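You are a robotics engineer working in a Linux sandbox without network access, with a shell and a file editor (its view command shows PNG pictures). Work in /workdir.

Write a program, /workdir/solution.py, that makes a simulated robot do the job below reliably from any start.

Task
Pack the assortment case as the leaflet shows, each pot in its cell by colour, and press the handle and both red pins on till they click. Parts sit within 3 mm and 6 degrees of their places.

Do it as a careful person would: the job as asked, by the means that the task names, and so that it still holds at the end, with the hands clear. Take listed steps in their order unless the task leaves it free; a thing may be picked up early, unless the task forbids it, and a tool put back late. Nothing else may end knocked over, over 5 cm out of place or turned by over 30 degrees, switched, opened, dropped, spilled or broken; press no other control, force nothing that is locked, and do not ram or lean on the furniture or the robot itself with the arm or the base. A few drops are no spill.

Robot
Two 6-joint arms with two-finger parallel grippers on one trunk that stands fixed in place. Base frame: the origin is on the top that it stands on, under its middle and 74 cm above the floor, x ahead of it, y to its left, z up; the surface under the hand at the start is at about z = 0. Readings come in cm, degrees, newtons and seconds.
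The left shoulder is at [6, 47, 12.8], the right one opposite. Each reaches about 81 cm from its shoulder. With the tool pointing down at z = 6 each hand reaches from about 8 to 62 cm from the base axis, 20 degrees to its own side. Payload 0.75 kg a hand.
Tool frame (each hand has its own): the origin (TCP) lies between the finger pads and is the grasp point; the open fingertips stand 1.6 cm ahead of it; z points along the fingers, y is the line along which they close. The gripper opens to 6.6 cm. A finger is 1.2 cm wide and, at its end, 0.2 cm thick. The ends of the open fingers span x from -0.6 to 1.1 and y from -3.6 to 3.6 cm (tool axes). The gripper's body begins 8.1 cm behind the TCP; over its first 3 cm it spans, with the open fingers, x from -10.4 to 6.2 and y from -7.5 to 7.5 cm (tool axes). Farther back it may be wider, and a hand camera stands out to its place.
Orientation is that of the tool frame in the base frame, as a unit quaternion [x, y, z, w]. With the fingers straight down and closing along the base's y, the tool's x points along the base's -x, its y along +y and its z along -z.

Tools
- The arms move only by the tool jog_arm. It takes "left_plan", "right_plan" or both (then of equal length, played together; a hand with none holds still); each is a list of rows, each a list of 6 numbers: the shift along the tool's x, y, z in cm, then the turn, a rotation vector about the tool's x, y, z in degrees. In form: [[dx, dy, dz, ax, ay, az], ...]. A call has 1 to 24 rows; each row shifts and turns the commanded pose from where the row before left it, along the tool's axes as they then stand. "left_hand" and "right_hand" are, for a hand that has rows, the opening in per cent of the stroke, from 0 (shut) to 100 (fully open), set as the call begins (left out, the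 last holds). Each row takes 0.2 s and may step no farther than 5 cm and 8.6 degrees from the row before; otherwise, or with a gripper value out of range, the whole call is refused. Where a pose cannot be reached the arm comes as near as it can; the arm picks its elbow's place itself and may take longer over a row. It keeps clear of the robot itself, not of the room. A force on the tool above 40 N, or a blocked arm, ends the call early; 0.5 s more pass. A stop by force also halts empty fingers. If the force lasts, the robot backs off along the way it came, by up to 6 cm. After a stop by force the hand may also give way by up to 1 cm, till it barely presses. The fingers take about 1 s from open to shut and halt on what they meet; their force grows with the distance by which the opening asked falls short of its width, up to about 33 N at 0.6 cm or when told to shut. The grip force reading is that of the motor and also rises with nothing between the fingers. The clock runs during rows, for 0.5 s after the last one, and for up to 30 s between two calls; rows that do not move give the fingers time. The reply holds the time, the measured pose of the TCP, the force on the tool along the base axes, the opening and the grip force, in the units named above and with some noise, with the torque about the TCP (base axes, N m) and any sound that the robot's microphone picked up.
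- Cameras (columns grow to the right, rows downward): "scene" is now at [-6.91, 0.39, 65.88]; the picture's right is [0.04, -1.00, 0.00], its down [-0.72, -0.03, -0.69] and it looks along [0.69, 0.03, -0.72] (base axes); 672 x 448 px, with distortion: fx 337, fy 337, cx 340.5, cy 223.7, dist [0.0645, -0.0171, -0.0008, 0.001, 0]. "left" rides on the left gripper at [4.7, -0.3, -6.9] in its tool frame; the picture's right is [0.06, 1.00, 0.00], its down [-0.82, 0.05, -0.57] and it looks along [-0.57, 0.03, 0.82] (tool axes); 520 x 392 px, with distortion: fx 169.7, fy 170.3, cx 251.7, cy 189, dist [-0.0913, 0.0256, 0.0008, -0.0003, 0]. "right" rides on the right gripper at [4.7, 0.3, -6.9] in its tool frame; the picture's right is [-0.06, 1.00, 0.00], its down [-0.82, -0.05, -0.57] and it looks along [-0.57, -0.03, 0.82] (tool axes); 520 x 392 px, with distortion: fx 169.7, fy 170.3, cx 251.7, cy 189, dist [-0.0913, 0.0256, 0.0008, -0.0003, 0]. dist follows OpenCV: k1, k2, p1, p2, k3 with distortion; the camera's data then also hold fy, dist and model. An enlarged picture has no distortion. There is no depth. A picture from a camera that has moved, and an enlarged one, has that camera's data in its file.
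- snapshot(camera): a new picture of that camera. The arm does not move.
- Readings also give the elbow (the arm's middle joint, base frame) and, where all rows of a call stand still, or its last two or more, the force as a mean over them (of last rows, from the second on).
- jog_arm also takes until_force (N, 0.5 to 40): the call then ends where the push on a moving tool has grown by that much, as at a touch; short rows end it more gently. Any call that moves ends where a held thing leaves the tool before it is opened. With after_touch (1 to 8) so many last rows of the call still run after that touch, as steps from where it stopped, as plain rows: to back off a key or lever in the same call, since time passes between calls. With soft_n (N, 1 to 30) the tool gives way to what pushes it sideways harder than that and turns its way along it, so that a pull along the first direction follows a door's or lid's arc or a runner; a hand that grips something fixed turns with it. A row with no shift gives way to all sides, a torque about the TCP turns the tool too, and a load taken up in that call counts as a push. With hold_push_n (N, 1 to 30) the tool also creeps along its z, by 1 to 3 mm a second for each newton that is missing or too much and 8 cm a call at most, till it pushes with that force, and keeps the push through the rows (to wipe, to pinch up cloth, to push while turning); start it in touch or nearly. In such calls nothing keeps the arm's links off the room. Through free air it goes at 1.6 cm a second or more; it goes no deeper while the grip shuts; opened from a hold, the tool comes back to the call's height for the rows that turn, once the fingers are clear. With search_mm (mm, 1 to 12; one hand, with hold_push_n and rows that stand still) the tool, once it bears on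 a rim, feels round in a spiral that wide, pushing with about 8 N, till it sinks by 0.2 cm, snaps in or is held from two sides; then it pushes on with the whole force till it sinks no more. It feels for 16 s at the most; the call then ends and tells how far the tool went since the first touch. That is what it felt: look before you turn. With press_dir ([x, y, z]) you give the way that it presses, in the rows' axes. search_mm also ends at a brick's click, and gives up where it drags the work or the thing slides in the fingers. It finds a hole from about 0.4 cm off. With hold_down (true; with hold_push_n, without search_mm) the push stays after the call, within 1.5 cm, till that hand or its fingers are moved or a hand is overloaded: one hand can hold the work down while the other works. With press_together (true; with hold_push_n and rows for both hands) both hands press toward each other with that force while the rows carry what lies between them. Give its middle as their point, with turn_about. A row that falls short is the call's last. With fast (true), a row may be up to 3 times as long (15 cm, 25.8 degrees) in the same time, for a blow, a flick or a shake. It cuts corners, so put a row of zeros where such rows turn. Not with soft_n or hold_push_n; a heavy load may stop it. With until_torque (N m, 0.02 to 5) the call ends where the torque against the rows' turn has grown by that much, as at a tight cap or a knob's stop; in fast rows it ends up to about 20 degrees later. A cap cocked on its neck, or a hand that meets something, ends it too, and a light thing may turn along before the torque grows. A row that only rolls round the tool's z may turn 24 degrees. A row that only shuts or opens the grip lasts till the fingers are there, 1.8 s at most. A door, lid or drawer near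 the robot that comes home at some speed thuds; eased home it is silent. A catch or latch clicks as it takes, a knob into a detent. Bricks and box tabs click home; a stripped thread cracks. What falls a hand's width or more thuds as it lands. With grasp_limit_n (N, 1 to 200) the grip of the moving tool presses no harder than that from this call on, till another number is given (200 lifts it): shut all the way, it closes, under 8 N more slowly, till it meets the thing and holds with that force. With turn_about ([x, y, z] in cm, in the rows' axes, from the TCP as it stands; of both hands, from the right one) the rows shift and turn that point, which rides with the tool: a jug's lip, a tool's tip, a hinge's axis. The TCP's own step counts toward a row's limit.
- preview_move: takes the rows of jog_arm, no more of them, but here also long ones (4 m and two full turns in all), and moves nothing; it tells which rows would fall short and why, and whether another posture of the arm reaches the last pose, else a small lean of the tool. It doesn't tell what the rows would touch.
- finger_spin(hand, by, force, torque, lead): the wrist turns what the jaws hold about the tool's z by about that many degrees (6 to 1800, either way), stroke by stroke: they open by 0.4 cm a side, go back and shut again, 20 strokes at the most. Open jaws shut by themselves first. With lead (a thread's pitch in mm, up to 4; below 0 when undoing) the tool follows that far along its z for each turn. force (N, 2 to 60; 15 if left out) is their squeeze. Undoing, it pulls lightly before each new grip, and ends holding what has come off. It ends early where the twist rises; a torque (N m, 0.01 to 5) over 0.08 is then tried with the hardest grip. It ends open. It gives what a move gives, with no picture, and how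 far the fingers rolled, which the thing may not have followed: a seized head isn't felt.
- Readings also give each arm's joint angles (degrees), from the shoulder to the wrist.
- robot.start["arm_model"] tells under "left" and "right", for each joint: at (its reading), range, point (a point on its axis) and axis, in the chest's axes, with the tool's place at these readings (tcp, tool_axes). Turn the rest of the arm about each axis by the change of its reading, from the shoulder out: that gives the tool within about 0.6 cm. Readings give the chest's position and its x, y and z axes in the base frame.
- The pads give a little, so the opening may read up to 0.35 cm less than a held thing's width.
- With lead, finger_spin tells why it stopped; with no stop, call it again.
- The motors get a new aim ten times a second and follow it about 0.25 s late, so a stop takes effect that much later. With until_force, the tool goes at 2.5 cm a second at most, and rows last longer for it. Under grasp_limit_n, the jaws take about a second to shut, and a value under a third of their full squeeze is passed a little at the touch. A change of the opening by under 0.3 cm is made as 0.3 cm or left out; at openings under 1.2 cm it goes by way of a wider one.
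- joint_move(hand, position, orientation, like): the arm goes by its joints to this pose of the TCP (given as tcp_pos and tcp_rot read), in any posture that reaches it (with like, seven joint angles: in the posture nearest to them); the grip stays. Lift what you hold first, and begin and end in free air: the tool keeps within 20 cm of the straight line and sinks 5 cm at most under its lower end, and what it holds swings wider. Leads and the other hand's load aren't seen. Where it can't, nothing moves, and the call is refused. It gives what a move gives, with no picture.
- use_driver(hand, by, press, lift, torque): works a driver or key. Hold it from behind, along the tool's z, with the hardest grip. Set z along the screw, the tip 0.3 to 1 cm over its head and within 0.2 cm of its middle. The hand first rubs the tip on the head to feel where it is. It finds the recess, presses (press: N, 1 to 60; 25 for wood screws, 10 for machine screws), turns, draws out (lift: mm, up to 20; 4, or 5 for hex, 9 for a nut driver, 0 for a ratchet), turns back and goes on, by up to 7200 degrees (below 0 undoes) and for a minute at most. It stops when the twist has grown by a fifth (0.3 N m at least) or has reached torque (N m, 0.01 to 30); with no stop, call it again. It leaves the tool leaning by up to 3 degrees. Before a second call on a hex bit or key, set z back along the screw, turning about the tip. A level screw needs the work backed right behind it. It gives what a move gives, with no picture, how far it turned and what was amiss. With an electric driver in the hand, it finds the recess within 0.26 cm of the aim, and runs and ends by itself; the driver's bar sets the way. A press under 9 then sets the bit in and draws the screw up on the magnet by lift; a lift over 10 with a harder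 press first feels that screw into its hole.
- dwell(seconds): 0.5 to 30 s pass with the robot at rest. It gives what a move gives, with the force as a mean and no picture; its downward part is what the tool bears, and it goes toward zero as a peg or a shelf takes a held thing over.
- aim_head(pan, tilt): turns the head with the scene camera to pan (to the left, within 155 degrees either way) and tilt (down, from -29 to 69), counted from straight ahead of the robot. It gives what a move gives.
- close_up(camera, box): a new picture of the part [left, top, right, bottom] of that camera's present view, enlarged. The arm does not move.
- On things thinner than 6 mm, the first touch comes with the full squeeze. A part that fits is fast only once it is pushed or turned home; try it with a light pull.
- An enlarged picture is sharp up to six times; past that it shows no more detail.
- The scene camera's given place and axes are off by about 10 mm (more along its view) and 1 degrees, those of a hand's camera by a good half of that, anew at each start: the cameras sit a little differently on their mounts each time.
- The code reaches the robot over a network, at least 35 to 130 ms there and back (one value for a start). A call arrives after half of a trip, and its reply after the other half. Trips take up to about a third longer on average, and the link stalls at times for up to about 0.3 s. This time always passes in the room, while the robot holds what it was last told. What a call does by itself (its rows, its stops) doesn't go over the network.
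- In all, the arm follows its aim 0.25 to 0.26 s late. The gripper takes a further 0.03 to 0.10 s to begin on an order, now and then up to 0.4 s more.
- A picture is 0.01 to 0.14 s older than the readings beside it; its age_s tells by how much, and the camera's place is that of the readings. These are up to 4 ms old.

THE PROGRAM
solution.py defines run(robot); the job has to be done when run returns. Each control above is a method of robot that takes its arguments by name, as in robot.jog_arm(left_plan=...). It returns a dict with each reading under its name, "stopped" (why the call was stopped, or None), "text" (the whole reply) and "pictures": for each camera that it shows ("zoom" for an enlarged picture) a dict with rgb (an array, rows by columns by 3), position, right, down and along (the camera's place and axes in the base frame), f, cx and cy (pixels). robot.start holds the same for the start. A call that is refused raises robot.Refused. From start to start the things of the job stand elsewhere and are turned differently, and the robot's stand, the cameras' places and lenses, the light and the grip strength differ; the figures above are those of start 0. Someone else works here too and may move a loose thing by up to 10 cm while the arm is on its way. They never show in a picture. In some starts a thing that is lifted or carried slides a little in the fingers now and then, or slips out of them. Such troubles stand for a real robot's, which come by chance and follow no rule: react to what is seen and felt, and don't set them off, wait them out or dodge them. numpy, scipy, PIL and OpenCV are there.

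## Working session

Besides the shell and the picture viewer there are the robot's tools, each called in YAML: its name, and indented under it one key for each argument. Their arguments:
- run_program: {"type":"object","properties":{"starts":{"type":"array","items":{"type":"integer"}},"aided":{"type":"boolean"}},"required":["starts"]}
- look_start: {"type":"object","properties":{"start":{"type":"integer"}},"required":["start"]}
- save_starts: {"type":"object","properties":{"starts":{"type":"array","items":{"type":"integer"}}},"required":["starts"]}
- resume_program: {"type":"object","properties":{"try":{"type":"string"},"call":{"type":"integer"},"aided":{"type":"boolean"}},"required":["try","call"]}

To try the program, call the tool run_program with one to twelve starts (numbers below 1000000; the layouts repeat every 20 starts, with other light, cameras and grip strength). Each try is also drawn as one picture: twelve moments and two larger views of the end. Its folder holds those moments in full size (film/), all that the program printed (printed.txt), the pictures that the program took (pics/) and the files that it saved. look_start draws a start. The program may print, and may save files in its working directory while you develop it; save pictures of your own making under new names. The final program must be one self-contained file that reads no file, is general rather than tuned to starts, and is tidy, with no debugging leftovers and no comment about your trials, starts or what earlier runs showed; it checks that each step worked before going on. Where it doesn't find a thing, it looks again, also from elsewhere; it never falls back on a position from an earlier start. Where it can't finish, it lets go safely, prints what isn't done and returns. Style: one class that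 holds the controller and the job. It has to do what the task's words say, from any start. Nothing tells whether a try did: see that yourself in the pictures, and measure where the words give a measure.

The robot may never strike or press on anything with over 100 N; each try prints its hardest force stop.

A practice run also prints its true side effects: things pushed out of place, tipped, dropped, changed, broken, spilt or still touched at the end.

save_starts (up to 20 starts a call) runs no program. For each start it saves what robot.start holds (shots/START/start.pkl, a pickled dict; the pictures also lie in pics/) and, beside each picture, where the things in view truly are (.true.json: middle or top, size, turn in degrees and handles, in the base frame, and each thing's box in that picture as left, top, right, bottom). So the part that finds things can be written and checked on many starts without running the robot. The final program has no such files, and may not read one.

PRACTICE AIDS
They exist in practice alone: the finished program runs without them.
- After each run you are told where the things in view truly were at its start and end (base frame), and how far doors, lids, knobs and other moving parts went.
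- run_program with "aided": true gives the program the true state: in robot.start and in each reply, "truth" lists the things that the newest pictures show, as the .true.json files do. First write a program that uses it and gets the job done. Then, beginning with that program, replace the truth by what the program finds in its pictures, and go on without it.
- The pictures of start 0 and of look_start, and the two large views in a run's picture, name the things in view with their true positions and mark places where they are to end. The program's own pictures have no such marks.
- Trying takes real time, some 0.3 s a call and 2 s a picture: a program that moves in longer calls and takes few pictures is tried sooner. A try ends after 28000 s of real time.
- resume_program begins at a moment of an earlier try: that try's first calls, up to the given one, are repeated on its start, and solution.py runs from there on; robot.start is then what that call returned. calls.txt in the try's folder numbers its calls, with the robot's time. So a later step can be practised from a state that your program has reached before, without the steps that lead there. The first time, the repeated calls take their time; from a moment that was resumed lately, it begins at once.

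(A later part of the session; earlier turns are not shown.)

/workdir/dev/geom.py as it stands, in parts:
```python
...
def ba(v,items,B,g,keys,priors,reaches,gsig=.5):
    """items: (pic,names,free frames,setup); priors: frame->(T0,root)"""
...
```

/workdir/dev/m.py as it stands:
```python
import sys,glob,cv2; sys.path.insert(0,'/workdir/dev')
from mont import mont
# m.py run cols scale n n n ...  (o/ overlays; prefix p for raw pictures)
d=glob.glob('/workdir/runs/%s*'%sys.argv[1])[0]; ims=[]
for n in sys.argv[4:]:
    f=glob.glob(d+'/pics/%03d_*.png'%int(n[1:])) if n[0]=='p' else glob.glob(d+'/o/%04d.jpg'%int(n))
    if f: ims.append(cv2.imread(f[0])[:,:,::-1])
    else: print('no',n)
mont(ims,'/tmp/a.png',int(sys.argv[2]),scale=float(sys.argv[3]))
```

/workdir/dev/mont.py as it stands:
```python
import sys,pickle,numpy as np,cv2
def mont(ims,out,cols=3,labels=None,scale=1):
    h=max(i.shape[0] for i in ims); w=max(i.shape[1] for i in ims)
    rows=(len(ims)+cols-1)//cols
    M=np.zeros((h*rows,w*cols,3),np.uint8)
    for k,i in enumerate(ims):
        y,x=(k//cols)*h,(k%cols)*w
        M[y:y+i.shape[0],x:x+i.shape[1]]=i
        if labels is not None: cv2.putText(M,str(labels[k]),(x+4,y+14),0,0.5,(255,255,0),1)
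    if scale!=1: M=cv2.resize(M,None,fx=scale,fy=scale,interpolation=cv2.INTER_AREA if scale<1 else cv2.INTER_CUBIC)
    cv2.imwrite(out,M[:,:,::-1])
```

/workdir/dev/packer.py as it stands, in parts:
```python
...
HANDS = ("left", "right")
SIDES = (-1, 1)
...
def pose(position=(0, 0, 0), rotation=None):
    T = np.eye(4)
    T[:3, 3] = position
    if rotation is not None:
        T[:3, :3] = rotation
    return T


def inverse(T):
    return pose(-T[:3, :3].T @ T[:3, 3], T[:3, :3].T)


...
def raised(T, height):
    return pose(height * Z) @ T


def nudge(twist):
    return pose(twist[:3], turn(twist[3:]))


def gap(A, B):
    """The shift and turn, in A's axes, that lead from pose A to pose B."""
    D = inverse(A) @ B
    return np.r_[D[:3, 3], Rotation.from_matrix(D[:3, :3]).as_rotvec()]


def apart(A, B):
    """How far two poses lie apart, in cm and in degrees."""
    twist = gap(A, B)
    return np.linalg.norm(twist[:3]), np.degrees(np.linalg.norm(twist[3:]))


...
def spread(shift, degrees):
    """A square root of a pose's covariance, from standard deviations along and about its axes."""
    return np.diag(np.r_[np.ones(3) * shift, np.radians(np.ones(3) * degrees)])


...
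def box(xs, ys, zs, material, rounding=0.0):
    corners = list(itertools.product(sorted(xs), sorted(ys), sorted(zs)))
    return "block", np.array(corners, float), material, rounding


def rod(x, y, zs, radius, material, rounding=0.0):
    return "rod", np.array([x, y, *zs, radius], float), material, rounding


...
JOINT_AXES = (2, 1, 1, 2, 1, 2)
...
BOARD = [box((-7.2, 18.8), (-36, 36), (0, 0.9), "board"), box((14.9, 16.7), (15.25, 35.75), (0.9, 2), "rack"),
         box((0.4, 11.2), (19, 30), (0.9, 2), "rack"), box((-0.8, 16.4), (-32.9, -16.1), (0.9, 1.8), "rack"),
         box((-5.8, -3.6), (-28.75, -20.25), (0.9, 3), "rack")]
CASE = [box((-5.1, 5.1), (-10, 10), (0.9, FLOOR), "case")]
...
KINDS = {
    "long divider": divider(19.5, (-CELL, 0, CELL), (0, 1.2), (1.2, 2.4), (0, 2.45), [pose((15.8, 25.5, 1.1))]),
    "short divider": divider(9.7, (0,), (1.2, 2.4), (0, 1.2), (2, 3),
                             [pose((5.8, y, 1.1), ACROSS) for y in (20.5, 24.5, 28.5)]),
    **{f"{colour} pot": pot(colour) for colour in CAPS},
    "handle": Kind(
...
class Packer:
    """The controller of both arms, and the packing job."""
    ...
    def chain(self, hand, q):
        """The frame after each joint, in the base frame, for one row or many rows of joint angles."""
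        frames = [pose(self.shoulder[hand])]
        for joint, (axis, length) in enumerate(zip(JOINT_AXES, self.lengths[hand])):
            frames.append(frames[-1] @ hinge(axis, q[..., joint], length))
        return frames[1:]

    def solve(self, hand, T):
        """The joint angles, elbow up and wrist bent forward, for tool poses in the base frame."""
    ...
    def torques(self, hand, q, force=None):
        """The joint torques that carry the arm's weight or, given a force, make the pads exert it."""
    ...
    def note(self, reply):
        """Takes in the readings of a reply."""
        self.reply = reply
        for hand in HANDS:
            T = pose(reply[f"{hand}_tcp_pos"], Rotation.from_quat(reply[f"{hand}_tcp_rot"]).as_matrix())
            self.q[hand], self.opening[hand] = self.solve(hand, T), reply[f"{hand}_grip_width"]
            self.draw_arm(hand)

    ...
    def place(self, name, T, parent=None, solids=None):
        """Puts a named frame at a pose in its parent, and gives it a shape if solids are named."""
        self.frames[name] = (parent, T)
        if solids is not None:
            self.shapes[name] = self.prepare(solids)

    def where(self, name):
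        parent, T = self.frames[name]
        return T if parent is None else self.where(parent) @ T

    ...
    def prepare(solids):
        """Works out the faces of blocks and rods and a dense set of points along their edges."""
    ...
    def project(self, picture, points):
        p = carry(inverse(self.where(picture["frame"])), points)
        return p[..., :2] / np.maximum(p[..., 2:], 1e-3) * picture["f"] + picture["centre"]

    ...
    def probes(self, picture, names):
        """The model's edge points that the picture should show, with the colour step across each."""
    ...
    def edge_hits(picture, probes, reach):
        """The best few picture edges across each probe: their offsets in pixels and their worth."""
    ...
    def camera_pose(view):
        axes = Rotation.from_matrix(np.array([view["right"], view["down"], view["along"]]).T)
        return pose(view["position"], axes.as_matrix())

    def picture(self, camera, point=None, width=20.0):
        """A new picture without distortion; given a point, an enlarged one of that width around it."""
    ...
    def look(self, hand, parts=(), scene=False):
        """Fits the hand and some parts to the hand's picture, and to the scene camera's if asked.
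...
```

View /tmp/a.png

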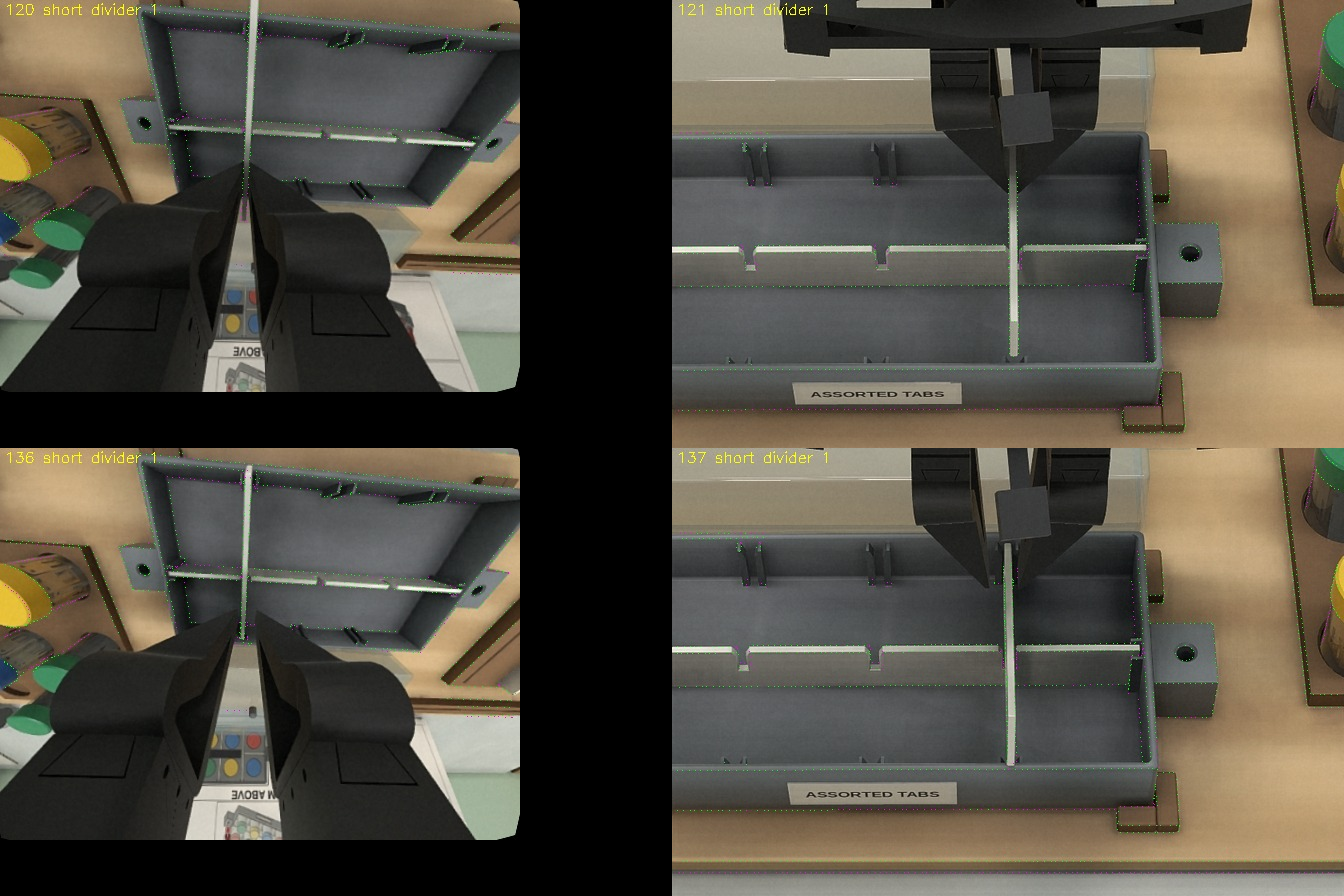

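```bash
cd /workdir/runs/007_start0; grep -A1 'look right' log.txt | grep -B1 'red pot' | grep look | cut -c1-20 | tr '\n' ';'; python3 /workdir/dev/m.py 007 2 1 292 297 303 304
cat > /workdir/dev/lag.py <<'E'
import sys,glob,pickle; sys.path.insert(0,'/workdir/dev')
from packer import *
np.set_printoptions(suppress=True,precision=2,linewidth=220)
D=pickle.load(open(glob.glob('/workdir/runs/%s*/dev.pkl'%sys.argv[1])[0],'rb'))
class R: start=D['start']
p=Packer(R); cmd=dict(p.command); rec={h:[] for h in HANDS}
for n,k,a,r in D['calls']:
    if k=='joint_move': cmd[a['hand']]=pose(a['position'],Rotation.from_quat(a['orientation']).as_matrix()); p.note(r)
    if k!='jog_arm': continue
    h='left' if 'left_plan' in a else 'right'; q0=p.q[h].copy(); c0=p.solve(h,cmd[h])
    for row in a[h+'_plan']: cmd[h]=cmd[h]@nudge(np.r_[row[:3],np.radians(row[3:])])
    p.note(r); c=p.solve(h,cmd[h]); rec[h].append((n,len(a[h+'_plan']),np.degrees(c-c0),np.degrees(p.q[h]-q0),np.degrees(c-p.q[h]),p.torques(h,p.q[h]),r['t']))
if __name__=='__main__':
  for h in HANDS:
    for n,m,dc,dq,lag,tq,t in rec[h]:
        if int(sys.argv[2])<=n<=int(sys.argv[3]): print(n,m,'dcmd',dc,'dq',dq,'lag',lag)
E
python3 /workdir/dev/lag.py 007 115 131;  python3 /workdir/dev/lag.py 007 254 274; python3 - <<'E'
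import pickle,numpy as np
np.set_printoptions(suppress=True,precision=2,linewidth=220)
s=pickle.load(open('dev.pkl','rb'))['states'][-1][2]
for h in s['lag']: print(h,(s['lag'][h]*[57.3,1,1]).T); print(s['errors'][h]*np.r_[1,1,1,[57.3]*15,1,1,1,[57.3]*9])
E
```

```text
284 look right at [ ;290 look right at [ ;292 look right at [ ;297 look right at [ ;301 look right at [ ;304 look right at [ ;316 look right at [ ;320 look right at [ ;115 23 dcmd [-25.39  32.26 -55.71  -0.68  22.72 -24.76] dq [-25.22  30.95 -55.28  -0.4   22.54 -24.96] lag [-0.25 -0.4  -1.59 -0.14  0.61 -0.16]
118 7 dcmd [-0.03  1.58  0.31  0.18 -0.74  0.75] dq [ 0.    1.66 -0.09 -0.19 -0.53  0.31] lag [-0.29 -0.48 -1.18  0.23  0.4   0.27]
119 2 dcmd [ 0.22  0.1   0.44  0.08  0.25 -0.66] dq [ 0.01  0.27 -0.04  0.09  0.38  0.01] lag [-0.08 -0.65 -0.71  0.22  0.27 -0.4 ]
122 3 dcmd [-0.42  0.85 -2.26  0.42  1.79 -0.47] dq [-0.22  0.93 -1.92  0.65  1.68 -0.64] lag [-0.28 -0.73 -1.05 -0.01  0.38 -0.23]
123 2 dcmd [ 0.23 -1.12  0.91 -0.27  0.02  0.65] dq [ 0.03 -0.01  0.07 -0.24  0.21  0.16] lag [-0.09 -1.84 -0.21 -0.04  0.19  0.27]
124 2 dcmd [-0.    0.49  0.03  0.2  -0.18 -0.63] dq [ 0.01 -0.06  0.2   0.04 -0.3  -0.11] lag [-0.1  -1.3  -0.38  0.12  0.3  -0.25]
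125 2 dcmd [-0.23 -0.   -0.9  -0.09  0.16  0.63] dq [-0.03 -0.02 -0.57  0.14  0.38 -0.13] lag [-0.3  -1.27 -0.7  -0.11  0.08  0.51]
126 2 dcmd [ 0.22 -0.    1.   -0.09 -0.19  0.08] dq [ 0.01  0.1  -0.19 -0.1   0.14  0.13] lag [-0.09 -1.37  0.49 -0.1  -0.26  0.46]
127 2 dcmd [ 0.   -0.54  0.26 -0.02 -0.17  0.03] dq [ 0.04 -0.04  0.31 -0.23 -0.02  0.38] lag [-0.12 -1.88  0.44  0.11 -0.41  0.11]
128 2 dcmd [-0.23  0.51  0.13  0.26 -0.15 -0.74] dq [-0.01  0.   -0.05  0.35 -0.02 -0.02] lag [-0.34 -1.37  0.62  0.02 -0.54 -0.61]
129 2 dcmd [-0.02 -0.    0.15 -0.24 -0.14 -0.13] dq [ 0.02  0.06  1.16 -0.25 -0.94 -0.49] lag [-0.38 -1.44 -0.4   0.03  0.26 -0.25]
130 2 dcmd [-0.03 -0.55 -1.17  0.2   0.36  0.7 ] dq [-0.11 -0.11 -0.05  0.06  0.26  0.36] lag [-0.3  -1.87 -1.52  0.17  0.36  0.09]
131 17 dcmd [ 0.26  1.94  5.47 -0.08 -5.75 -0.63] dq [ 0.06  0.42  3.09  0.06 -4.33 -0.35] lag [-0.1  -0.35  0.85  0.03 -1.05 -0.19]
254 7 dcmd [-0.86 -2.23  5.99  0.39 -5.78 -0.78] dq [-0.31 -0.28  4.92  0.3  -5.74 -0.55] lag [-0.4  -2.25 -0.45  0.07  0.1  -0.05]
255 2 dcmd [ 0.34 -0.37  0.15  0.02  0.29  0.48] dq [-0.07 -0.38  0.18  0.12  0.1  -0.07] lag [ 0.01 -2.24 -0.49 -0.02  0.29  0.5 ]
256 2 dcmd [ 0.33 -0.12  0.03 -0.14  0.01  0.1 ] dq [ 0.12 -0.29  0.31 -0.12 -0.04  0.23] lag [ 0.22 -2.07 -0.76 -0.04  0.34  0.38]
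257 2 dcmd [-0.33  0.66 -0.84  0.12  0.03 -0.22] dq [ 0.06 -0.12 -0.16 -0.11  0.17 -0.01] lag [-0.17 -1.28 -1.44  0.19  0.2   0.17]
258 2 dcmd [-0.33  0.65  0.34  0.07 -0.26  0.  ] dq [-0.07  0.1  -0.17  0.13 -0.26  0.01] lag [-0.43 -0.73 -0.92  0.12  0.21  0.16]
259 2 dcmd [ 0.32 -0.64  0.37 -0.05  0.28  0.  ] dq [ 0.03  0.03  0.54 -0.03  0.    0.11] lag [-0.14 -1.39 -1.09  0.11  0.48  0.05]
260 2 dcmd [ 0.    0.   -0.9   0.06  0.07 -0.21] dq [ 0.   -0.02  0.13 -0.    0.    0.06] lag [-0.14 -1.37 -2.11  0.16  0.55 -0.22]
261 2 dcmd [ 0.   -0.   -0.25  0.02  0.07 -0.08] dq [ 0.    0.02 -0.84  0.02  0.37 -0.27] lag [-0.15 -1.4  -1.52  0.17  0.24 -0.04]
262 2 dcmd [-0.   -0.    0.87 -0.04 -0.3   0.48] dq [-0.01 -0.06  0.56  0.   -0.5   0.1 ] lag [-0.13 -1.33 -1.2   0.12  0.44  0.34]
265 3 dcmd [-0.44 -0.89  0.31  0.31 -0.42 -0.55] dq [ 0.01 -0.07  0.12 -0.01  0.06  0.01] lag [-0.58 -2.16 -1.01  0.44 -0.05 -0.22]
266 2 dcmd [-0.06  0.63 -0.35  0.12 -0.14 -0.05] dq [-0.07  0.1  -0.23  0.25 -0.2  -0.1 ] lag [-0.57 -1.63 -1.13  0.31  0.01 -0.17]
267 2 dcmd [-0.03 -0.66  0.37  0.02 -0.06  0.22] dq [-0.11 -0.21  0.18  0.12 -0.07  0.03] lag [-0.49 -2.08 -0.94  0.2   0.03  0.02]
268 2 dcmd [ 0.35  0.67  0.04 -0.15 -0.03 -0.23] dq [-0.05  0.01 -0.07  0.03 -0.39 -0.06] lag [-0.09 -1.42 -0.83  0.02  0.4  -0.15]
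269 2 dcmd [ 0.33  0.    0.06 -0.05  0.33  0.23] dq [ 0.01 -0.03  0.4  -0.03  0.2   0.  ] lag [ 0.23 -1.4  -1.17 -0.    0.54  0.08]
270 2 dcmd [ 0.04  0.   -0.83 -0.03  0.06  0.  ] dq [ 0.03 -0.03 -0.47  0.    0.38 -0.09] lag [ 0.24 -1.37 -1.53 -0.04  0.21  0.17]
271 2 dcmd [-0.32  0.    0.81 -0.03 -0.31  0.23] dq [ 0.02  0.13  0.18 -0.09 -0.67  0.14] lag [-0.1  -1.51 -0.9   0.03  0.58  0.25]
272 2 dcmd [ 0.   -0.   -0.34  0.08  0.35 -0.25] dq [ 0.01 -0.04  0.12 -0.03  0.49  0.03] lag [-0.12 -1.47 -1.36  0.14  0.44 -0.03]
273 2 dcmd [-0.    0.   -0.36  0.07 -0.2  -0.23] dq [-0.01  0.05 -0.32  0.01  0.04  0.01] lag [-0.11 -1.52 -1.4   0.2   0.2  -0.26]
274 20 dcmd [-0.01  1.81  5.26  0.05 -5.65 -0.18] dq [-0.04  0.52  4.94  0.09 -5.91 -0.26] lag [-0.08 -0.23 -1.08  0.16  0.46 -0.18]
left [[ 0.22 -0.06  0.3  -0.14  0.01  0.03]
 [ 0.55  0.66  0.61  0.2   0.26  0.55]
 [ 1.01  1.06  1.13  0.39  0.53  1.1 ]]
[ 0.87 -1.35  0.04 -0.13  0.14  0.37  0.5   0.13 -0.33 -2.93 -0.21 -1.69  0.   -0.01  0.04  0.13  0.06  0.    0.11 -0.03 -0.13 -0.01 -0.43 -0.07 -0.01 -0.08  0.17  0.04 -0.15  0.03]
right [[-0.16  0.64 -0.45  0.11  0.47  0.08]
 [ 0.55  0.81  0.62  0.01 -1.19  0.55]
 [ 1.42  1.13  1.06  0.46  0.85  0.98]]
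[-0.25 -1.1  -0.25 -0.05  0.12  0.43  0.49 -0.26 -0.28 -3.49 -1.07  0.61  0.   -0.04  0.06  0.02  0.05  0.    0.1  -0.   -0.12  0.27 -0.85  0.03 -0.02 -0.07  0.15  0.06 -0.07  0.02]
```

View /tmp/a.png

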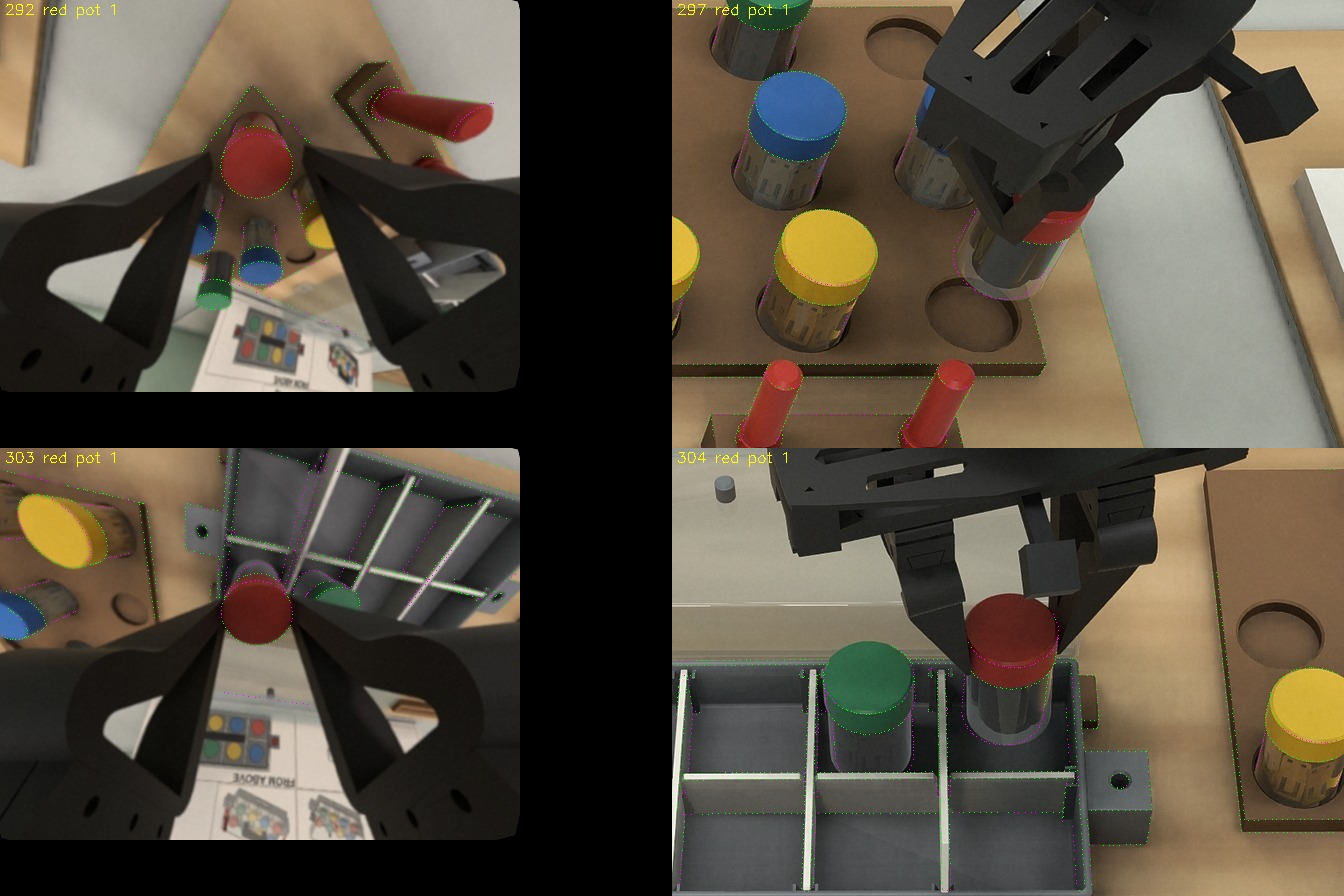

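```bash
cd /workdir/dev; cat > n1.py <<'E'
import sys,glob,pickle; sys.path.insert(0,'/workdir/dev')
from packer import *
np.set_printoptions(suppress=True,precision=3,linewidth=220)
D=pickle.load(open(glob.glob('/workdir/runs/007*/dev.pkl')[0],'rb'))
class R: start=D['start']
p=Packer(R); A={h:[] for h in HANDS}; idle=[]
for n,k,a,r in D['calls']:
    if k=='jog_arm':
        p.note(r); last=r
        if 55<n<220: idle.append(np.r_[r['right_tcp_pos'],r['right_tcp_rot'],r['right_joint angles']])
    if k=='snapshot' and a['camera'] in HANDS:
        h=a['camera']; T=p.camera_pose(r['pictures'][h])@inverse(p.mount[h]); qp=p.solve(h,T)
        A[h].append(np.r_[np.degrees(qp),np.degrees(p.q[h]),np.array(last[h+'_joint angles'])[[0,1,3,4,5,6]],gap(T,p.chain(h,p.q[h])[5])*[1,1,1,57,57,57]])
print(np.std(idle,0)); print(np.array(idle)[::25]); print(r['pictures'] if 'pictures' in r else '')
for h in HANDS:
    a=np.array(A[h]); sg=np.sign([np.corrcoef(a[:,j],a[:,12+j])[0,1] for j in range(6)])
    print(h,sg,'pic-pose',(a[:,:6]-a[:,6:12]).std(0),'pic-joints',(a[:,:6]-sg*a[:,12:18]).std(0),(a[:,:6]-sg*a[:,12:18]).mean(0),'pose-joints',(a[:,6:12]-sg*a[:,12:18]).std(0),(a[:,6:12]-sg*a[:,12:18]).mean(0),'\n gap',a[:,18:].std(0))
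    print(D['start']['arm_model'][h]['axis'])
E
python3 n1.py; cat /workdir/runs/007_start0/calls.txt | sed -n '100,135p' | tr '\n' ';'; ls -l --time-style=full-iso /workdir/runs/007_start0/o | awk '{print $7,$9}' | sed -n 20,50p | cut -c1-8,19- | tr '\n' ';'
```

```text
[0.006 0.    0.006 0.    0.    0.    0.    0.    0.043 0.    0.    0.    0.    0.   ]
[[ 21.42  -47.92   19.79    0.001   0.999   0.035  -0.014  -8.3   -38.1     0.    128.9     3.8    91.5    -8.2  ]
 [ 21.42  -47.92   19.78    0.001   0.999   0.035  -0.014  -8.3   -38.1     0.    128.9     3.8    91.5    -8.2  ]
 [ 21.41  -47.92   19.78    0.001   0.999   0.035  -0.014  -8.3   -38.1     0.    128.9     3.8    91.5    -8.2  ]
 [ 21.41  -47.92   19.78    0.001   0.999   0.036  -0.014  -8.3   -38.1     0.    128.9     3.8    91.5    -8.2  ]
 [ 21.41  -47.92   19.77    0.001   0.999   0.036  -0.014  -8.3   -38.2     0.    128.9     3.8    91.5    -8.2  ]]
{'zoom': {'position': array([-7.92, -0.  , 64.53]), 'right': array([-0.001, -1.   ,  0.   ]), 'down': array([-0.819,  0.001, -0.574]), 'along': array([ 0.574, -0.   , -0.819]), 'f': 2026.0, 'cx': 315.3, 'cy': 108.0, 'age_s': 0.053}}
left [-1.  1.  1. -1.  1. -1.] pic-pose [0.029 0.041 0.07  0.068 0.101 0.053] pic-joints [0.036 0.036 0.067 0.069 0.066 0.04 ] [  0.01   11.183 -11.167  -0.004  -0.079  -0.025] pose-joints [0.04  0.043 0.066 0.072 0.071 0.06 ] [  0.001  11.208 -11.2     0.009  -0.025  -0.05 ] 
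 gap [0.015 0.015 0.018 0.072 0.048 0.04 ]
[[0.0, 0.0, -1.0], [0.7814, 0.624, 0.0], [0.0, 0.0, 0.0], [0.7814, 0.624, 0.0], [-0.6232, 0.7805, -0.0485], [0.7815, 0.624, -0.0007], [0.0149, -0.0176, 0.9997]]
right [1. 1. 1. 1. 1. 1.] pic-pose [0.031 0.047 0.075 0.066 0.079 0.069] pic-joints [0.031 0.044 0.055 0.067 0.046 0.045] [  0.004  11.257 -11.231  -0.009  -0.032   0.037] pose-joints [0.031 0.052 0.074 0.065 0.081 0.081] [ -0.013  11.215 -11.204  -0.014  -0.032   0.043] 
 gap [0.016 0.016 0.017 0.059 0.057 0.055]
[[0.0, 0.0, 1.0], [-0.7673, 0.6413, 0.0], [0.0, 0.0, 0.0], [-0.7673, 0.6413, 0.0], [0.6321, 0.7563, 0.1689], [-0.7675, 0.641, 0.0022], [-0.0167, -0.0166, -0.9997]]
100 171.0 s snapshot;101 171.1 s close_up;102 172.3 s jog_arm;103 177.7 s jog_arm;104 180.9 s jog_arm;105 181.1 s snapshot;106 183.2 s jog_arm;107 183.3 s snapshot;108 185.2 s jog_arm;109 185.3 s snapshot;110 186.4 s jog_arm;111 187.3 s jog_arm;112 189.5 s jog_arm;113 189.6 s snapshot;114 189.8 s close_up;115 195.2 s jog_arm;116 195.3 s snapshot;117 195.3 s close_up;118 197.7 s jog_arm;119 198.7 s jog_arm;120 198.7 s snapshot;121 198.8 s close_up;122 200.3 s jog_arm;123 201.3 s jog_arm;124 202.3 s jog_arm;125 203.3 s jog_arm;126 204.2 s jog_arm;127 205.2 s jog_arm;128 206.2 s jog_arm;129 207.2 s jog_arm;130 208.2 s jog_arm;131 212.2 s jog_arm;132 212.3 s snapshot;133 212.3 s close_up;134 213.7 s jog_arm;135 216.0 s jog_arm;15:27:53 0084.jpg;15:27:53 0085.jpg;15:28:26 0096.jpg;15:28:26 0097.jpg;15:28:38 0100.jpg;15:28:38 0101.jpg;15:28:48 0105.jpg;15:28:51 0107.jpg;15:28:54 0109.jpg;15:29:06 0113.jpg;15:29:06 0114.jpg;15:29:17 0116.jpg;15:29:17 0117.jpg;15:29:25 0120.jpg;15:29:25 0121.jpg;15:30:00 0132.jpg;15:30:00 0133.jpg;15:30:07 0136.jpg;15:30:07 0137.jpg;15:30:14 0140.jpg;15:30:20 0145.jpg;15:30:30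 0151.jpg;15:30:40 0156.jpg;15:30:40 0157.jpg;15:30:59 0160.jpg;15:30:59 0161.jpg;15:31:11 0167.jpg;15:31:11 0168.jpg;15:31:45 0179.jpg;15:31:45 0180.jpg;15:31:52 0183.jpg;
```

```bash
cd /workdir/dev; cat > n2.py <<'E'
import sys,glob,pickle; sys.path.insert(0,'/workdir/dev')
from packer import *
np.set_printoptions(suppress=True,precision=2,linewidth=220)
def feats(p,h,q):
    F=p.chain(h,q); el,wr,T=F[1][:3,3],F[2][:3,3],F[5]; piv=[p.shoulder[h]]*2+[el]+[wr]*3
    o=np.zeros((6,2))
    for j in range(6):
        ax=F[j][:3,JOINT_AXES[j]]; o[j]=[np.cross(T[:3,0],Z)@ax,np.cross(T[:3,1],Z)@ax]
    return np.c_[np.ones(6),p.torques(h,q),o]
sets={}
for run in ('007',):
    D=pickle.load(open(glob.glob('/workdir/runs/%s*/dev.pkl'%run)[0],'rb'))
    class R: start=D['start']
    p=Packer(R); cmd=dict(p.command)
    for n,k,a,r in D['calls']:
        if k=='joint_move': cmd[a['hand']]=pose(a['position'],Rotation.from_quat(a['orientation']).as_matrix()); p.note(r)
        if k!='jog_arm': continue
        h='left' if 'left_plan' in a else 'right'; q0=p.q[h].copy(); cs=[p.solve(h,cmd[h])]
        for row in a[h+'_plan']: cmd[h]=cmd[h]@nudge(np.r_[row[:3],np.radians(row[3:])]); cs.append(p.solve(h,cmd[h]))
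        p.note(r)
        if len(cs)>24 or p.chain(h,p.q[h])[5][2,3]<7.3: continue
        sets.setdefault((run,h),[]).append((feats(p,h,p.q[h]),np.degrees(p.q[h]-q0),np.degrees(cs[-1]-p.q[h]),np.degrees(cs[-1]-cs[max(0,len(cs)-5)])))
for run in('006','005','004'):
    D=pickle.load(open(glob.glob('/workdir/runs/%s*/data.pkl'%run)[0],'rb'))
    class R: start=D['start']
    p=Packer(R)
    for L in D['log'][1:]:
        q0=dict(p.q); p.note(L['r'])
        for h in HANDS:
            d=np.degrees(p.q[h]-q0[h])
            if np.abs(d).max()>.5 and L['tag'] not in('back','d1','d2','d3'): sets.setdefault((run,h),[]).append((feats(p,h,p.q[h]),d,np.degrees(p.solve(h,L['cmd'][h])-p.q[h]),d))
for key,S in sets.items():
    F,dq,lag,last=(np.array(c) for c in zip(*S)); print(key,len(S))
    for j in range(6):
        m=(np.abs(dq[:,j])>.4)&(np.sign(last[:,j])==np.sign(dq[:,j]))
        if m.sum()<6: continue
        A=np.c_[F[m,j],np.sign(dq[m,j])]; x=np.linalg.solve(A.T@A+.02*np.eye(5),A.T@lag[m,j])
        print('   j',j,m.sum(),'const,tq,cx,cy,band',x,'res %.2f'%np.std(A@x-lag[m,j]))
E
python3 n2.py
```

```text
('007', 'left') 27
   j 0 12 const,tq,cx,cy,band [-0.    0.    0.    0.    0.26] res 0.16
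   j 1 19 const,tq,cx,cy,band [ 0.21  0.17 -0.07  0.08  0.62] res 0.20
   j 2 20 const,tq,cx,cy,band [-0.58 -0.01  0.07 -0.15  0.43] res 0.35
   j 3 8 const,tq,cx,cy,band [ 0.03  0.3  -0.07 -0.05  0.1 ] res 0.04
   j 4 18 const,tq,cx,cy,band [ 0.18  0.11 -0.03  0.12  0.07] res 0.23
   j 5 13 const,tq,cx,cy,band [ 0.02 -0.   -0.18 -0.02  0.34] res 0.19
('007', 'right') 78
   j 0 9 const,tq,cx,cy,band [-0.02  0.    0.    0.    0.32] res 0.11
   j 1 26 const,tq,cx,cy,band [ 0.54  0.17 -0.13 -0.3   0.61] res 0.17
   j 2 33 const,tq,cx,cy,band [-2.21 -0.34  0.07  0.69  0.39] res 0.31
   j 3 9 const,tq,cx,cy,band [-0.01 -0.23 -0.01  0.12  0.09] res 0.07
   j 4 32 const,tq,cx,cy,band [ 0.2  -0.31 -0.02 -0.37  0.05] res 0.23
   j 5 15 const,tq,cx,cy,band [ 0.06  0.   -0.41 -0.42  0.21] res 0.17
('006', 'left') 29
   j 0 22 const,tq,cx,cy,band [-3.21  0.    0.    0.   -0.86] res 3.16
   j 1 24 const,tq,cx,cy,band [-0.11 -0.43 -0.55  2.56  0.61] res 2.53
   j 2 27 const,tq,cx,cy,band [-50.77 -10.41   4.42  -3.17   1.1 ] res 6.70
   j 3 10 const,tq,cx,cy,band [-3.46  0.05 -2.03  0.34  0.54] res 1.74
   j 4 24 const,tq,cx,cy,band [-0.94  2.28 -0.67  1.75  0.52] res 2.51
   j 5 26 const,tq,cx,cy,band [-5.99 -0.   -0.18  4.45  1.17] res 3.71
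('006', 'right') 23
   j 0 21 const,tq,cx,cy,band [-6.04  0.    0.    0.    2.51] res 6.99
   j 1 20 const,tq,cx,cy,band [12.73 -0.29 -1.16 11.71  0.52] res 10.51
   j 2 22 const,tq,cx,cy,band [138.54  37.31   8.48 -14.57   5.03] res 17.07
   j 3 8 const,tq,cx,cy,band [  2.49 -35.11 -11.57  -1.52  11.27] res 6.13
   j 4 19 const,tq,cx,cy,band [  9.52 -29.36  -0.1    9.56   1.75] res 10.77
   j 5 21 const,tq,cx,cy,band [-24.92  -0.    -9.17  37.91  -1.04] res 15.08
('005', 'left') 68
   j 0 31 const,tq,cx,cy,band [-0.13  0.    0.    0.    0.2 ] res 0.17
   j 1 17 const,tq,cx,cy,band [ 0.14  0.17  0.53 -0.26  0.62] res 0.11
   j 2 33 const,tq,cx,cy,band [-0.09  0.06  0.66 -0.7   0.46] res 0.21
   j 3 45 const,tq,cx,cy,band [-0.09 -0.02  0.04  0.17  0.11] res 0.13
   j 4 48 const,tq,cx,cy,band [-0.08 -1.21 -0.41  0.31  0.01] res 0.23
   j 5 39 const,tq,cx,cy,band [-0.15 -0.    0.89  0.37  0.18] res 0.26
('005', 'right') 71
   j 0 32 const,tq,cx,cy,band [-0.11  0.    0.    0.    0.2 ] res 0.21
   j 1 17 const,tq,cx,cy,band [ 0.69  0.3   0.51 -0.46  0.63] res 0.27
   j 2 37 const,tq,cx,cy,band [-0.52 -0.08  0.2   0.71  0.28] res 0.30
   j 3 45 const,tq,cx,cy,band [ 0.   -0.67  0.24 -0.3   0.1 ] res 0.12
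   j 4 46 const,tq,cx,cy,band [0.   0.86 0.38 0.32 0.  ] res 0.21
   j 5 39 const,tq,cx,cy,band [-0.03  0.    1.14  1.25  0.3 ] res 0.23
('004', 'left') 13
   j 0 9 const,tq,cx,cy,band [-0.15  0.    0.    0.    0.22] res 0.39
   j 1 10 const,tq,cx,cy,band [-0.97 -0.29 -1.83  1.44  0.41] res 0.62
   j 2 13 const,tq,cx,cy,band [10.57  3.93  7.12 -1.79  1.35] res 1.91
   j 4 12 const,tq,cx,cy,band [ 1.01  3.22 -3.01  0.74  0.46] res 1.12
   j 5 11 const,tq,cx,cy,band [-0.43 -0.   -0.52  0.23  0.42] res 0.38
('004', 'right') 9
   j 0 7 const,tq,cx,cy,band [0.25 0.   0.   0.   0.14] res 0.20
   j 1 9 const,tq,cx,cy,band [-0.06  0.1   0.41 -0.27  0.61] res 0.28
   j 2 8 const,tq,cx,cy,band [0.57 0.1  0.39 0.33 0.64] res 0.42
   j 4 8 const,tq,cx,cy,band [ 0.57  0.18 -2.08  0.6   0.06] res 0.27
   j 5 9 const,tq,cx,cy,band [0.69 0.   0.18 0.12 0.44] res 0.31
```

```bash
cd /workdir/dev; python3 t4.py | grep ' j' ; python3 - <<'E'
import cv2
im=cv2.imread('/tmp/a.png'); cv2.imwrite('/tmp/a.png',cv2.resize(im,None,fx=.8,fy=.8,interpolation=cv2.INTER_AREA))
E
```

```text
left jm lag [-0.25 -1.52 -0.08  0.08  0.05  0.07]
 j 0 Nm/deg [-0.39  0.03] res 0.15
 j 1 Nm/deg [-0.13  0.05] res 0.53
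 j 2 Nm/deg [-3.28 -1.62] res 0.92
 j 3 Nm/deg [-0.43  0.01] res 0.11
 j 4 Nm/deg [-1.51 -0.21] res 0.96
 j 5 Nm/deg [-0.14  0.01] res 0.04
right jm lag [ 0.2  -0.41 -0.01 -0.18 -0.29  0.48]
 j 0 Nm/deg [-0.33 -0.01] res 0.14
 j 1 Nm/deg [-0.29 -0.09] res 0.49
 j 2 Nm/deg [-2.78 -1.59] res 1.06
 j 3 Nm/deg [-0.36 -0.  ] res 0.11
 j 4 Nm/deg [-1.46 -0.14] res 0.87
 j 5 Nm/deg [-0.15 -0.  ] res 0.04
```

View /tmp/a.png

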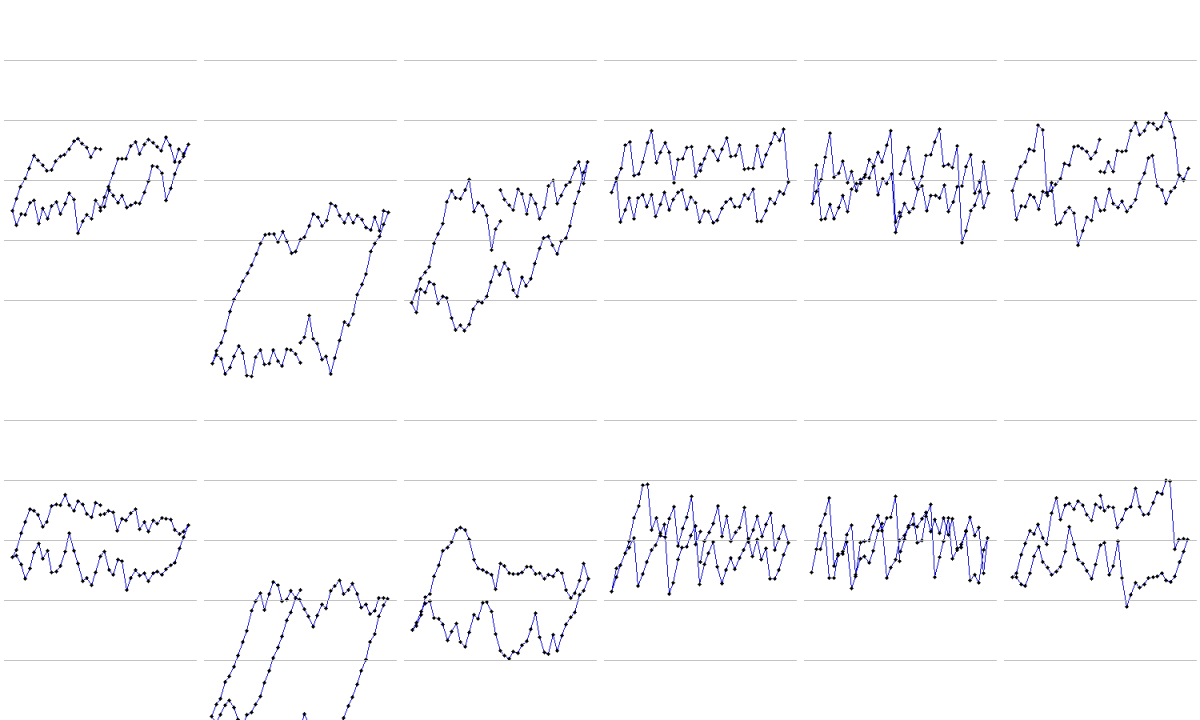

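```bash
cd /workdir/dev; cat > off.py <<'E'
import sys,glob,pickle,copy,json,time; sys.path.insert(0,'/workdir/dev')
from packer import *
import packer
from mont import mont
np.set_printoptions(suppress=True,precision=2,linewidth=220)
class Run:
    def __init__(s,run):
        s.dir=glob.glob('/workdir/runs/%s*'%run)[0]; s.D=pickle.load(open(s.dir+'/dev.pkl','rb')); s.calls={c[0]:c for c in s.D['calls']}
    def reply(s,n):
        r=dict(s.calls[n][3])
        if r.get('pictures'):
            r['pictures']={c:dict(p,rgb=cv2.imread(glob.glob(s.dir+'/pics/%03d_%s.png'%(n,c))[0])[:,:,::-1].copy()) for c,p in r['pictures'].items()}
        return r
    def at(s,n,cls=Packer):
        """the packer as it was at the last saved state with call number <= n; its robot replays from there"""
        m,info,st=[x for x in s.D['states'] if x[0]<=n][-1]; run=s
        class R:
            start=s.D['start']; k=m; Refused=KeyError
            def __getattr__(r,name):
                def f(**a):
                    r.k+=1; assert run.calls[r.k][1]==name,(r.k,run.calls[r.k][1],name); return run.reply(r.k)
                return f
        p=cls(R()); p.__dict__.update(copy.deepcopy(st)); p.info=info
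        for name in p.frames:
            so={'board':BOARD,'case':CASE,**getattr(packer,'SURROUNDINGS',{})}.get(name) or (KINDS[p.parts[name]].solids if name in p.parts else None)
            if so: p.shapes[name]=p.prepare(so)
        return p
    def pic(s,p,n):
        p.robot.k=n-1; k,a=s.calls[n][1:3]
        return Packer.picture(p,a['camera']) if k=='snapshot' else Packer.picture(p,a['camera'],(0,0,0))
def overlay(v,pic,names,k=1,crop=None):
    im=cv2.resize(pic['rgb'].astype(np.uint8),None,fx=k,fy=k,interpolation=cv2.INTER_CUBIC)
    pr=v.probes(pic,names)
    if len(pr['solid']):
        o,w=v.edge_hits(pic,pr,np.full(len(pr['solid']),4.))
        ok=((np.abs(o)<1.5)&(w>0.25)).any(1)
        for p,g in zip(pr['pixels'],ok):
            q=((p+.5)*k-.5).round().astype(int); im[q[1]:q[1]+1+(k>1),q[0]:q[0]+1+(k>1)]=(0,255,0) if g else (255,0,255)
    if crop is not None:
        c=(v.project(pic,crop[0])*k).astype(int); w,h=crop[1:]; c=np.clip(c,(w//2,h//2),(im.shape[1]-w//2,im.shape[0]-h//2)); im=im[c[1]-h//2:c[1]+h//2,c[0]-w//2:c[0]+w//2]
    return im
E
cat > b1.py <<'E'
import geom
from off import *
r=Run('007'); ims=[]
G=dict(geom.G,floor=1.3,jr=1.55,cr=1.25,c0=.3,nw=.24,nz=1.2,sl=4.85,ll=9.75,th=.15,dh=2.4)
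def pot(g,c): return [rod(0,0,(g['capz'],5),g['capr'],c,.06),rod(0,0,(0,g['capz']),g['jr'],'glass'),rod(0,0,(g['c0'],g['capz']),g['cr'],'jar')]
def div(g,L,ns,a,b):
    ends=[-L]+[y+s*g['nw'] for y in ns for s in SIDES]+[L]
    return [box((-g['th'],g['th']),(-L,L),a,'white')]+[box((-g['th'],g['th']),ys,b,'white') for ys in zip(ends[::2],ends[1::2])]
v=r.at(54); looks=[x[0] for x in r.D['states'] if x[1]]
items=[];pri={};B={'case':(geom.case,)}
for n,k in v.parts.items():
    if 'pot' in k: B[n]=(lambda g,k=k:pot(g,k.split()[0]),)
    if k=='long divider': B[n]=(lambda g:div(g,g['ll'],(-4.9,0,4.9),(0,g['nz']),(g['nz'],g['dh'])),)
    if k=='short divider': B[n]=(lambda g:div(g,g['sl'],(0,),(g['nz'],g['dh']),(0,g['nz'])),)
for n in B: v.shapes[n]=v.prepare(B[n][0](G))
# pots and dividers in their racks: three scene zooms and the early hand views
for n,k in v.parts.items(): v.frames[n]=(None,min(KINDS[k].homes,key=lambda T:apart(T,v.where(n))[0]))
pri['scene camera']=(v.frames['scene camera'][1],spread(.2,.2))
names=[n for n in B if n!='case']
for n in(9,10,11): items.append((r.pic(v,n),list(B),['scene camera'],None))
for n in looks[:8]:
    h=r.calls[n+1][2]['camera']; w=r.at(n); w.look(h); f='c%d'%n; v.place(f,w.where(h+' camera')); p=r.pic(v,n+1); p['frame']=f
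    pri[f]=(v.frames[f][1],spread(.1,.2)); fr={k:w.frames[k] for k in w.frames if k.startswith(HANDS)}
    items.append((p,list(B),[f],lambda fr=fr:v.frames.update(fr)))
fr0={k:r.at(22).frames[k] for k in v.frames if k.startswith(HANDS)}
for k in fr0:
    if fr0[k][0] is None: fr0[k]=(None,raised(fr0[k][1],100))
items=[(a,b,c,d or (lambda:v.frames.update(fr0))) for a,b,c,d in items]
geom.ba(v,items,B,G,'capz capr jr cr c0 nw nz sl ll th dh cx cy wall floor ribg ribt ribd ribz lugx lugy lugz holey holer'.split(),pri,[.3,.2,.15,.1,.1,.1],.2)
v.frames.update(fr0)
mont([overlay(v,items[2][0],list(B),3,((5,-22,3),720,560)),overlay(v,items[1][0],list(B),3,((0,-7,3),720,560))],'/tmp/a.png',2)
E
grep -n 'close_up\|snapshot' ../runs/007_start0/calls.txt | head -8 | tr '\n' ' '; python3 b1.py
```

```text
8:8 17.2 s snapshot 9:9 17.6 s close_up 10:10 17.6 s close_up 11:11 17.7 s close_up 12:12 18.5 s close_up 13:13 18.5 s close_up 14:14 18.6 s close_up 18:18 26.6 s close_up Traceback (most recent call last):
  File "/workdir/dev/b1.py", line 20, in <module>
    for n in(9,10,11): items.append((r.pic(v,n),list(B),['scene camera'],None))
                                     ~~~~~^^^^^
  File "/workdir/dev/off.py", line 30, in pic
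    return Packer.picture(p,a['camera']) if k=='snapshot' else Packer.picture(p,a['camera'],(0,0,0))
                                                               ~~~~~~~~~~~~~~^^^^^^^^^^^^^^^^^^^^^^^
  File "/workdir/dev/packer.py", line 682, in picture
    view = self.robot.close_up(camera=camera, box=corners)["pictures"]["zoom"]
           ~~~~~~~~~~~~~~~~~~~^^^^^^^^^^^^^^^^^^^^^^^^^^^^
  File "/workdir/dev/off.py", line 21, in f
    r.k+=1; assert run.calls[r.k][1]==name,(r.k,run.calls[r.k][1],name); return run.reply(r.k)
                                                                                ~~~~~~~~~^^^^^
  File "/workdir/dev/off.py", line 12, in reply
    r['pictures']={c:dict(p,rgb=cv2.imread(glob.glob(s.dir+'/pics/%03d_%s.png'%(n,c))[0])[:,:,::-1].copy()) for c,p in r['pictures'].items()}
                                           ~~~~~~~~~~~~~~~~~~~~~~~~~~~~~~~~~~~~~~~~~~^^^
IndexError: list index out of range
```

View /tmp/a.png

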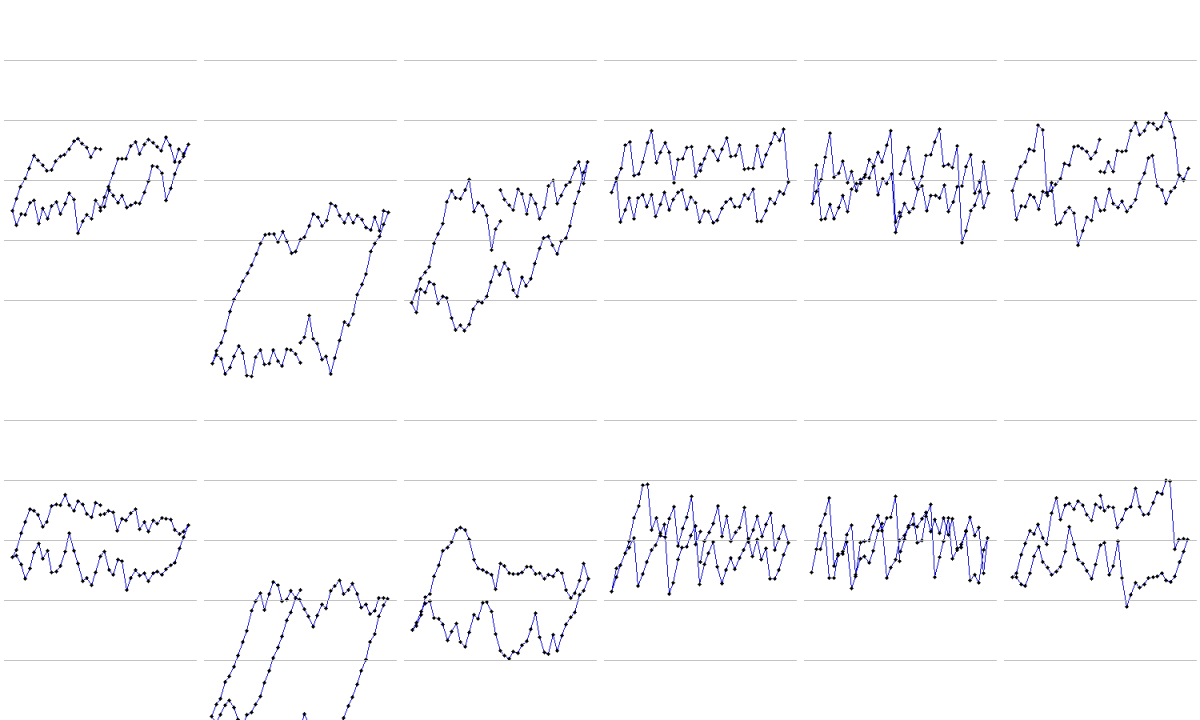

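```bash
cd /workdir/runs/007_start0; ls pics/*.png | head -24 | tr '\n' ' '; ls pics/*.png | wc -l; python3 - <<'E'
import pickle
D=pickle.load(open('dev.pkl','rb'))
print([(c[0],c[1],list(c[3].get('pictures') or [])) for c in D['calls'] if c[3].get('pictures')][:20], sum(1 for c in D['calls'] if c[3].get('pictures')))
E
du -sh .; df -h /workdir | tail -1
```

```text
pics/000_left.png pics/000_right.png pics/000_scene.png pics/010_scene.png pics/011_zoom.png pics/012_zoom.png pics/013_zoom.png pics/014_zoom.png pics/015_zoom.png pics/016_zoom.png pics/021_zoom.png pics/023_zoom.png pics/026_left.png pics/029_left.png pics/033_left.png pics/037_left.png pics/045_zoom.png pics/047_zoom.png pics/050_right.png pics/053_right.png pics/057_right.png pics/061_right.png pics/069_left.png pics/072_left.png 113
[(8, 'snapshot', ['scene']), (9, 'close_up', ['zoom']), (10, 'close_up', ['zoom']), (11, 'close_up', ['zoom']), (12, 'close_up', ['zoom']), (13, 'close_up', ['zoom']), (14, 'close_up', ['zoom']), (18, 'close_up', ['zoom']), (20, 'close_up', ['zoom']), (22, 'snapshot', ['left']), (24, 'snapshot', ['left']), (27, 'snapshot', ['left']), (30, 'snapshot', ['left']), (36, 'close_up', ['zoom']), (38, 'close_up', ['zoom']), (40, 'snapshot', ['right']), (42, 'snapshot', ['right']), (45, 'snapshot', ['right']), (48, 'snapshot', ['right']), (54, 'snapshot', ['left'])] 110
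51M	.
/dev/vda        252G  1.7G   80G   2% /
```

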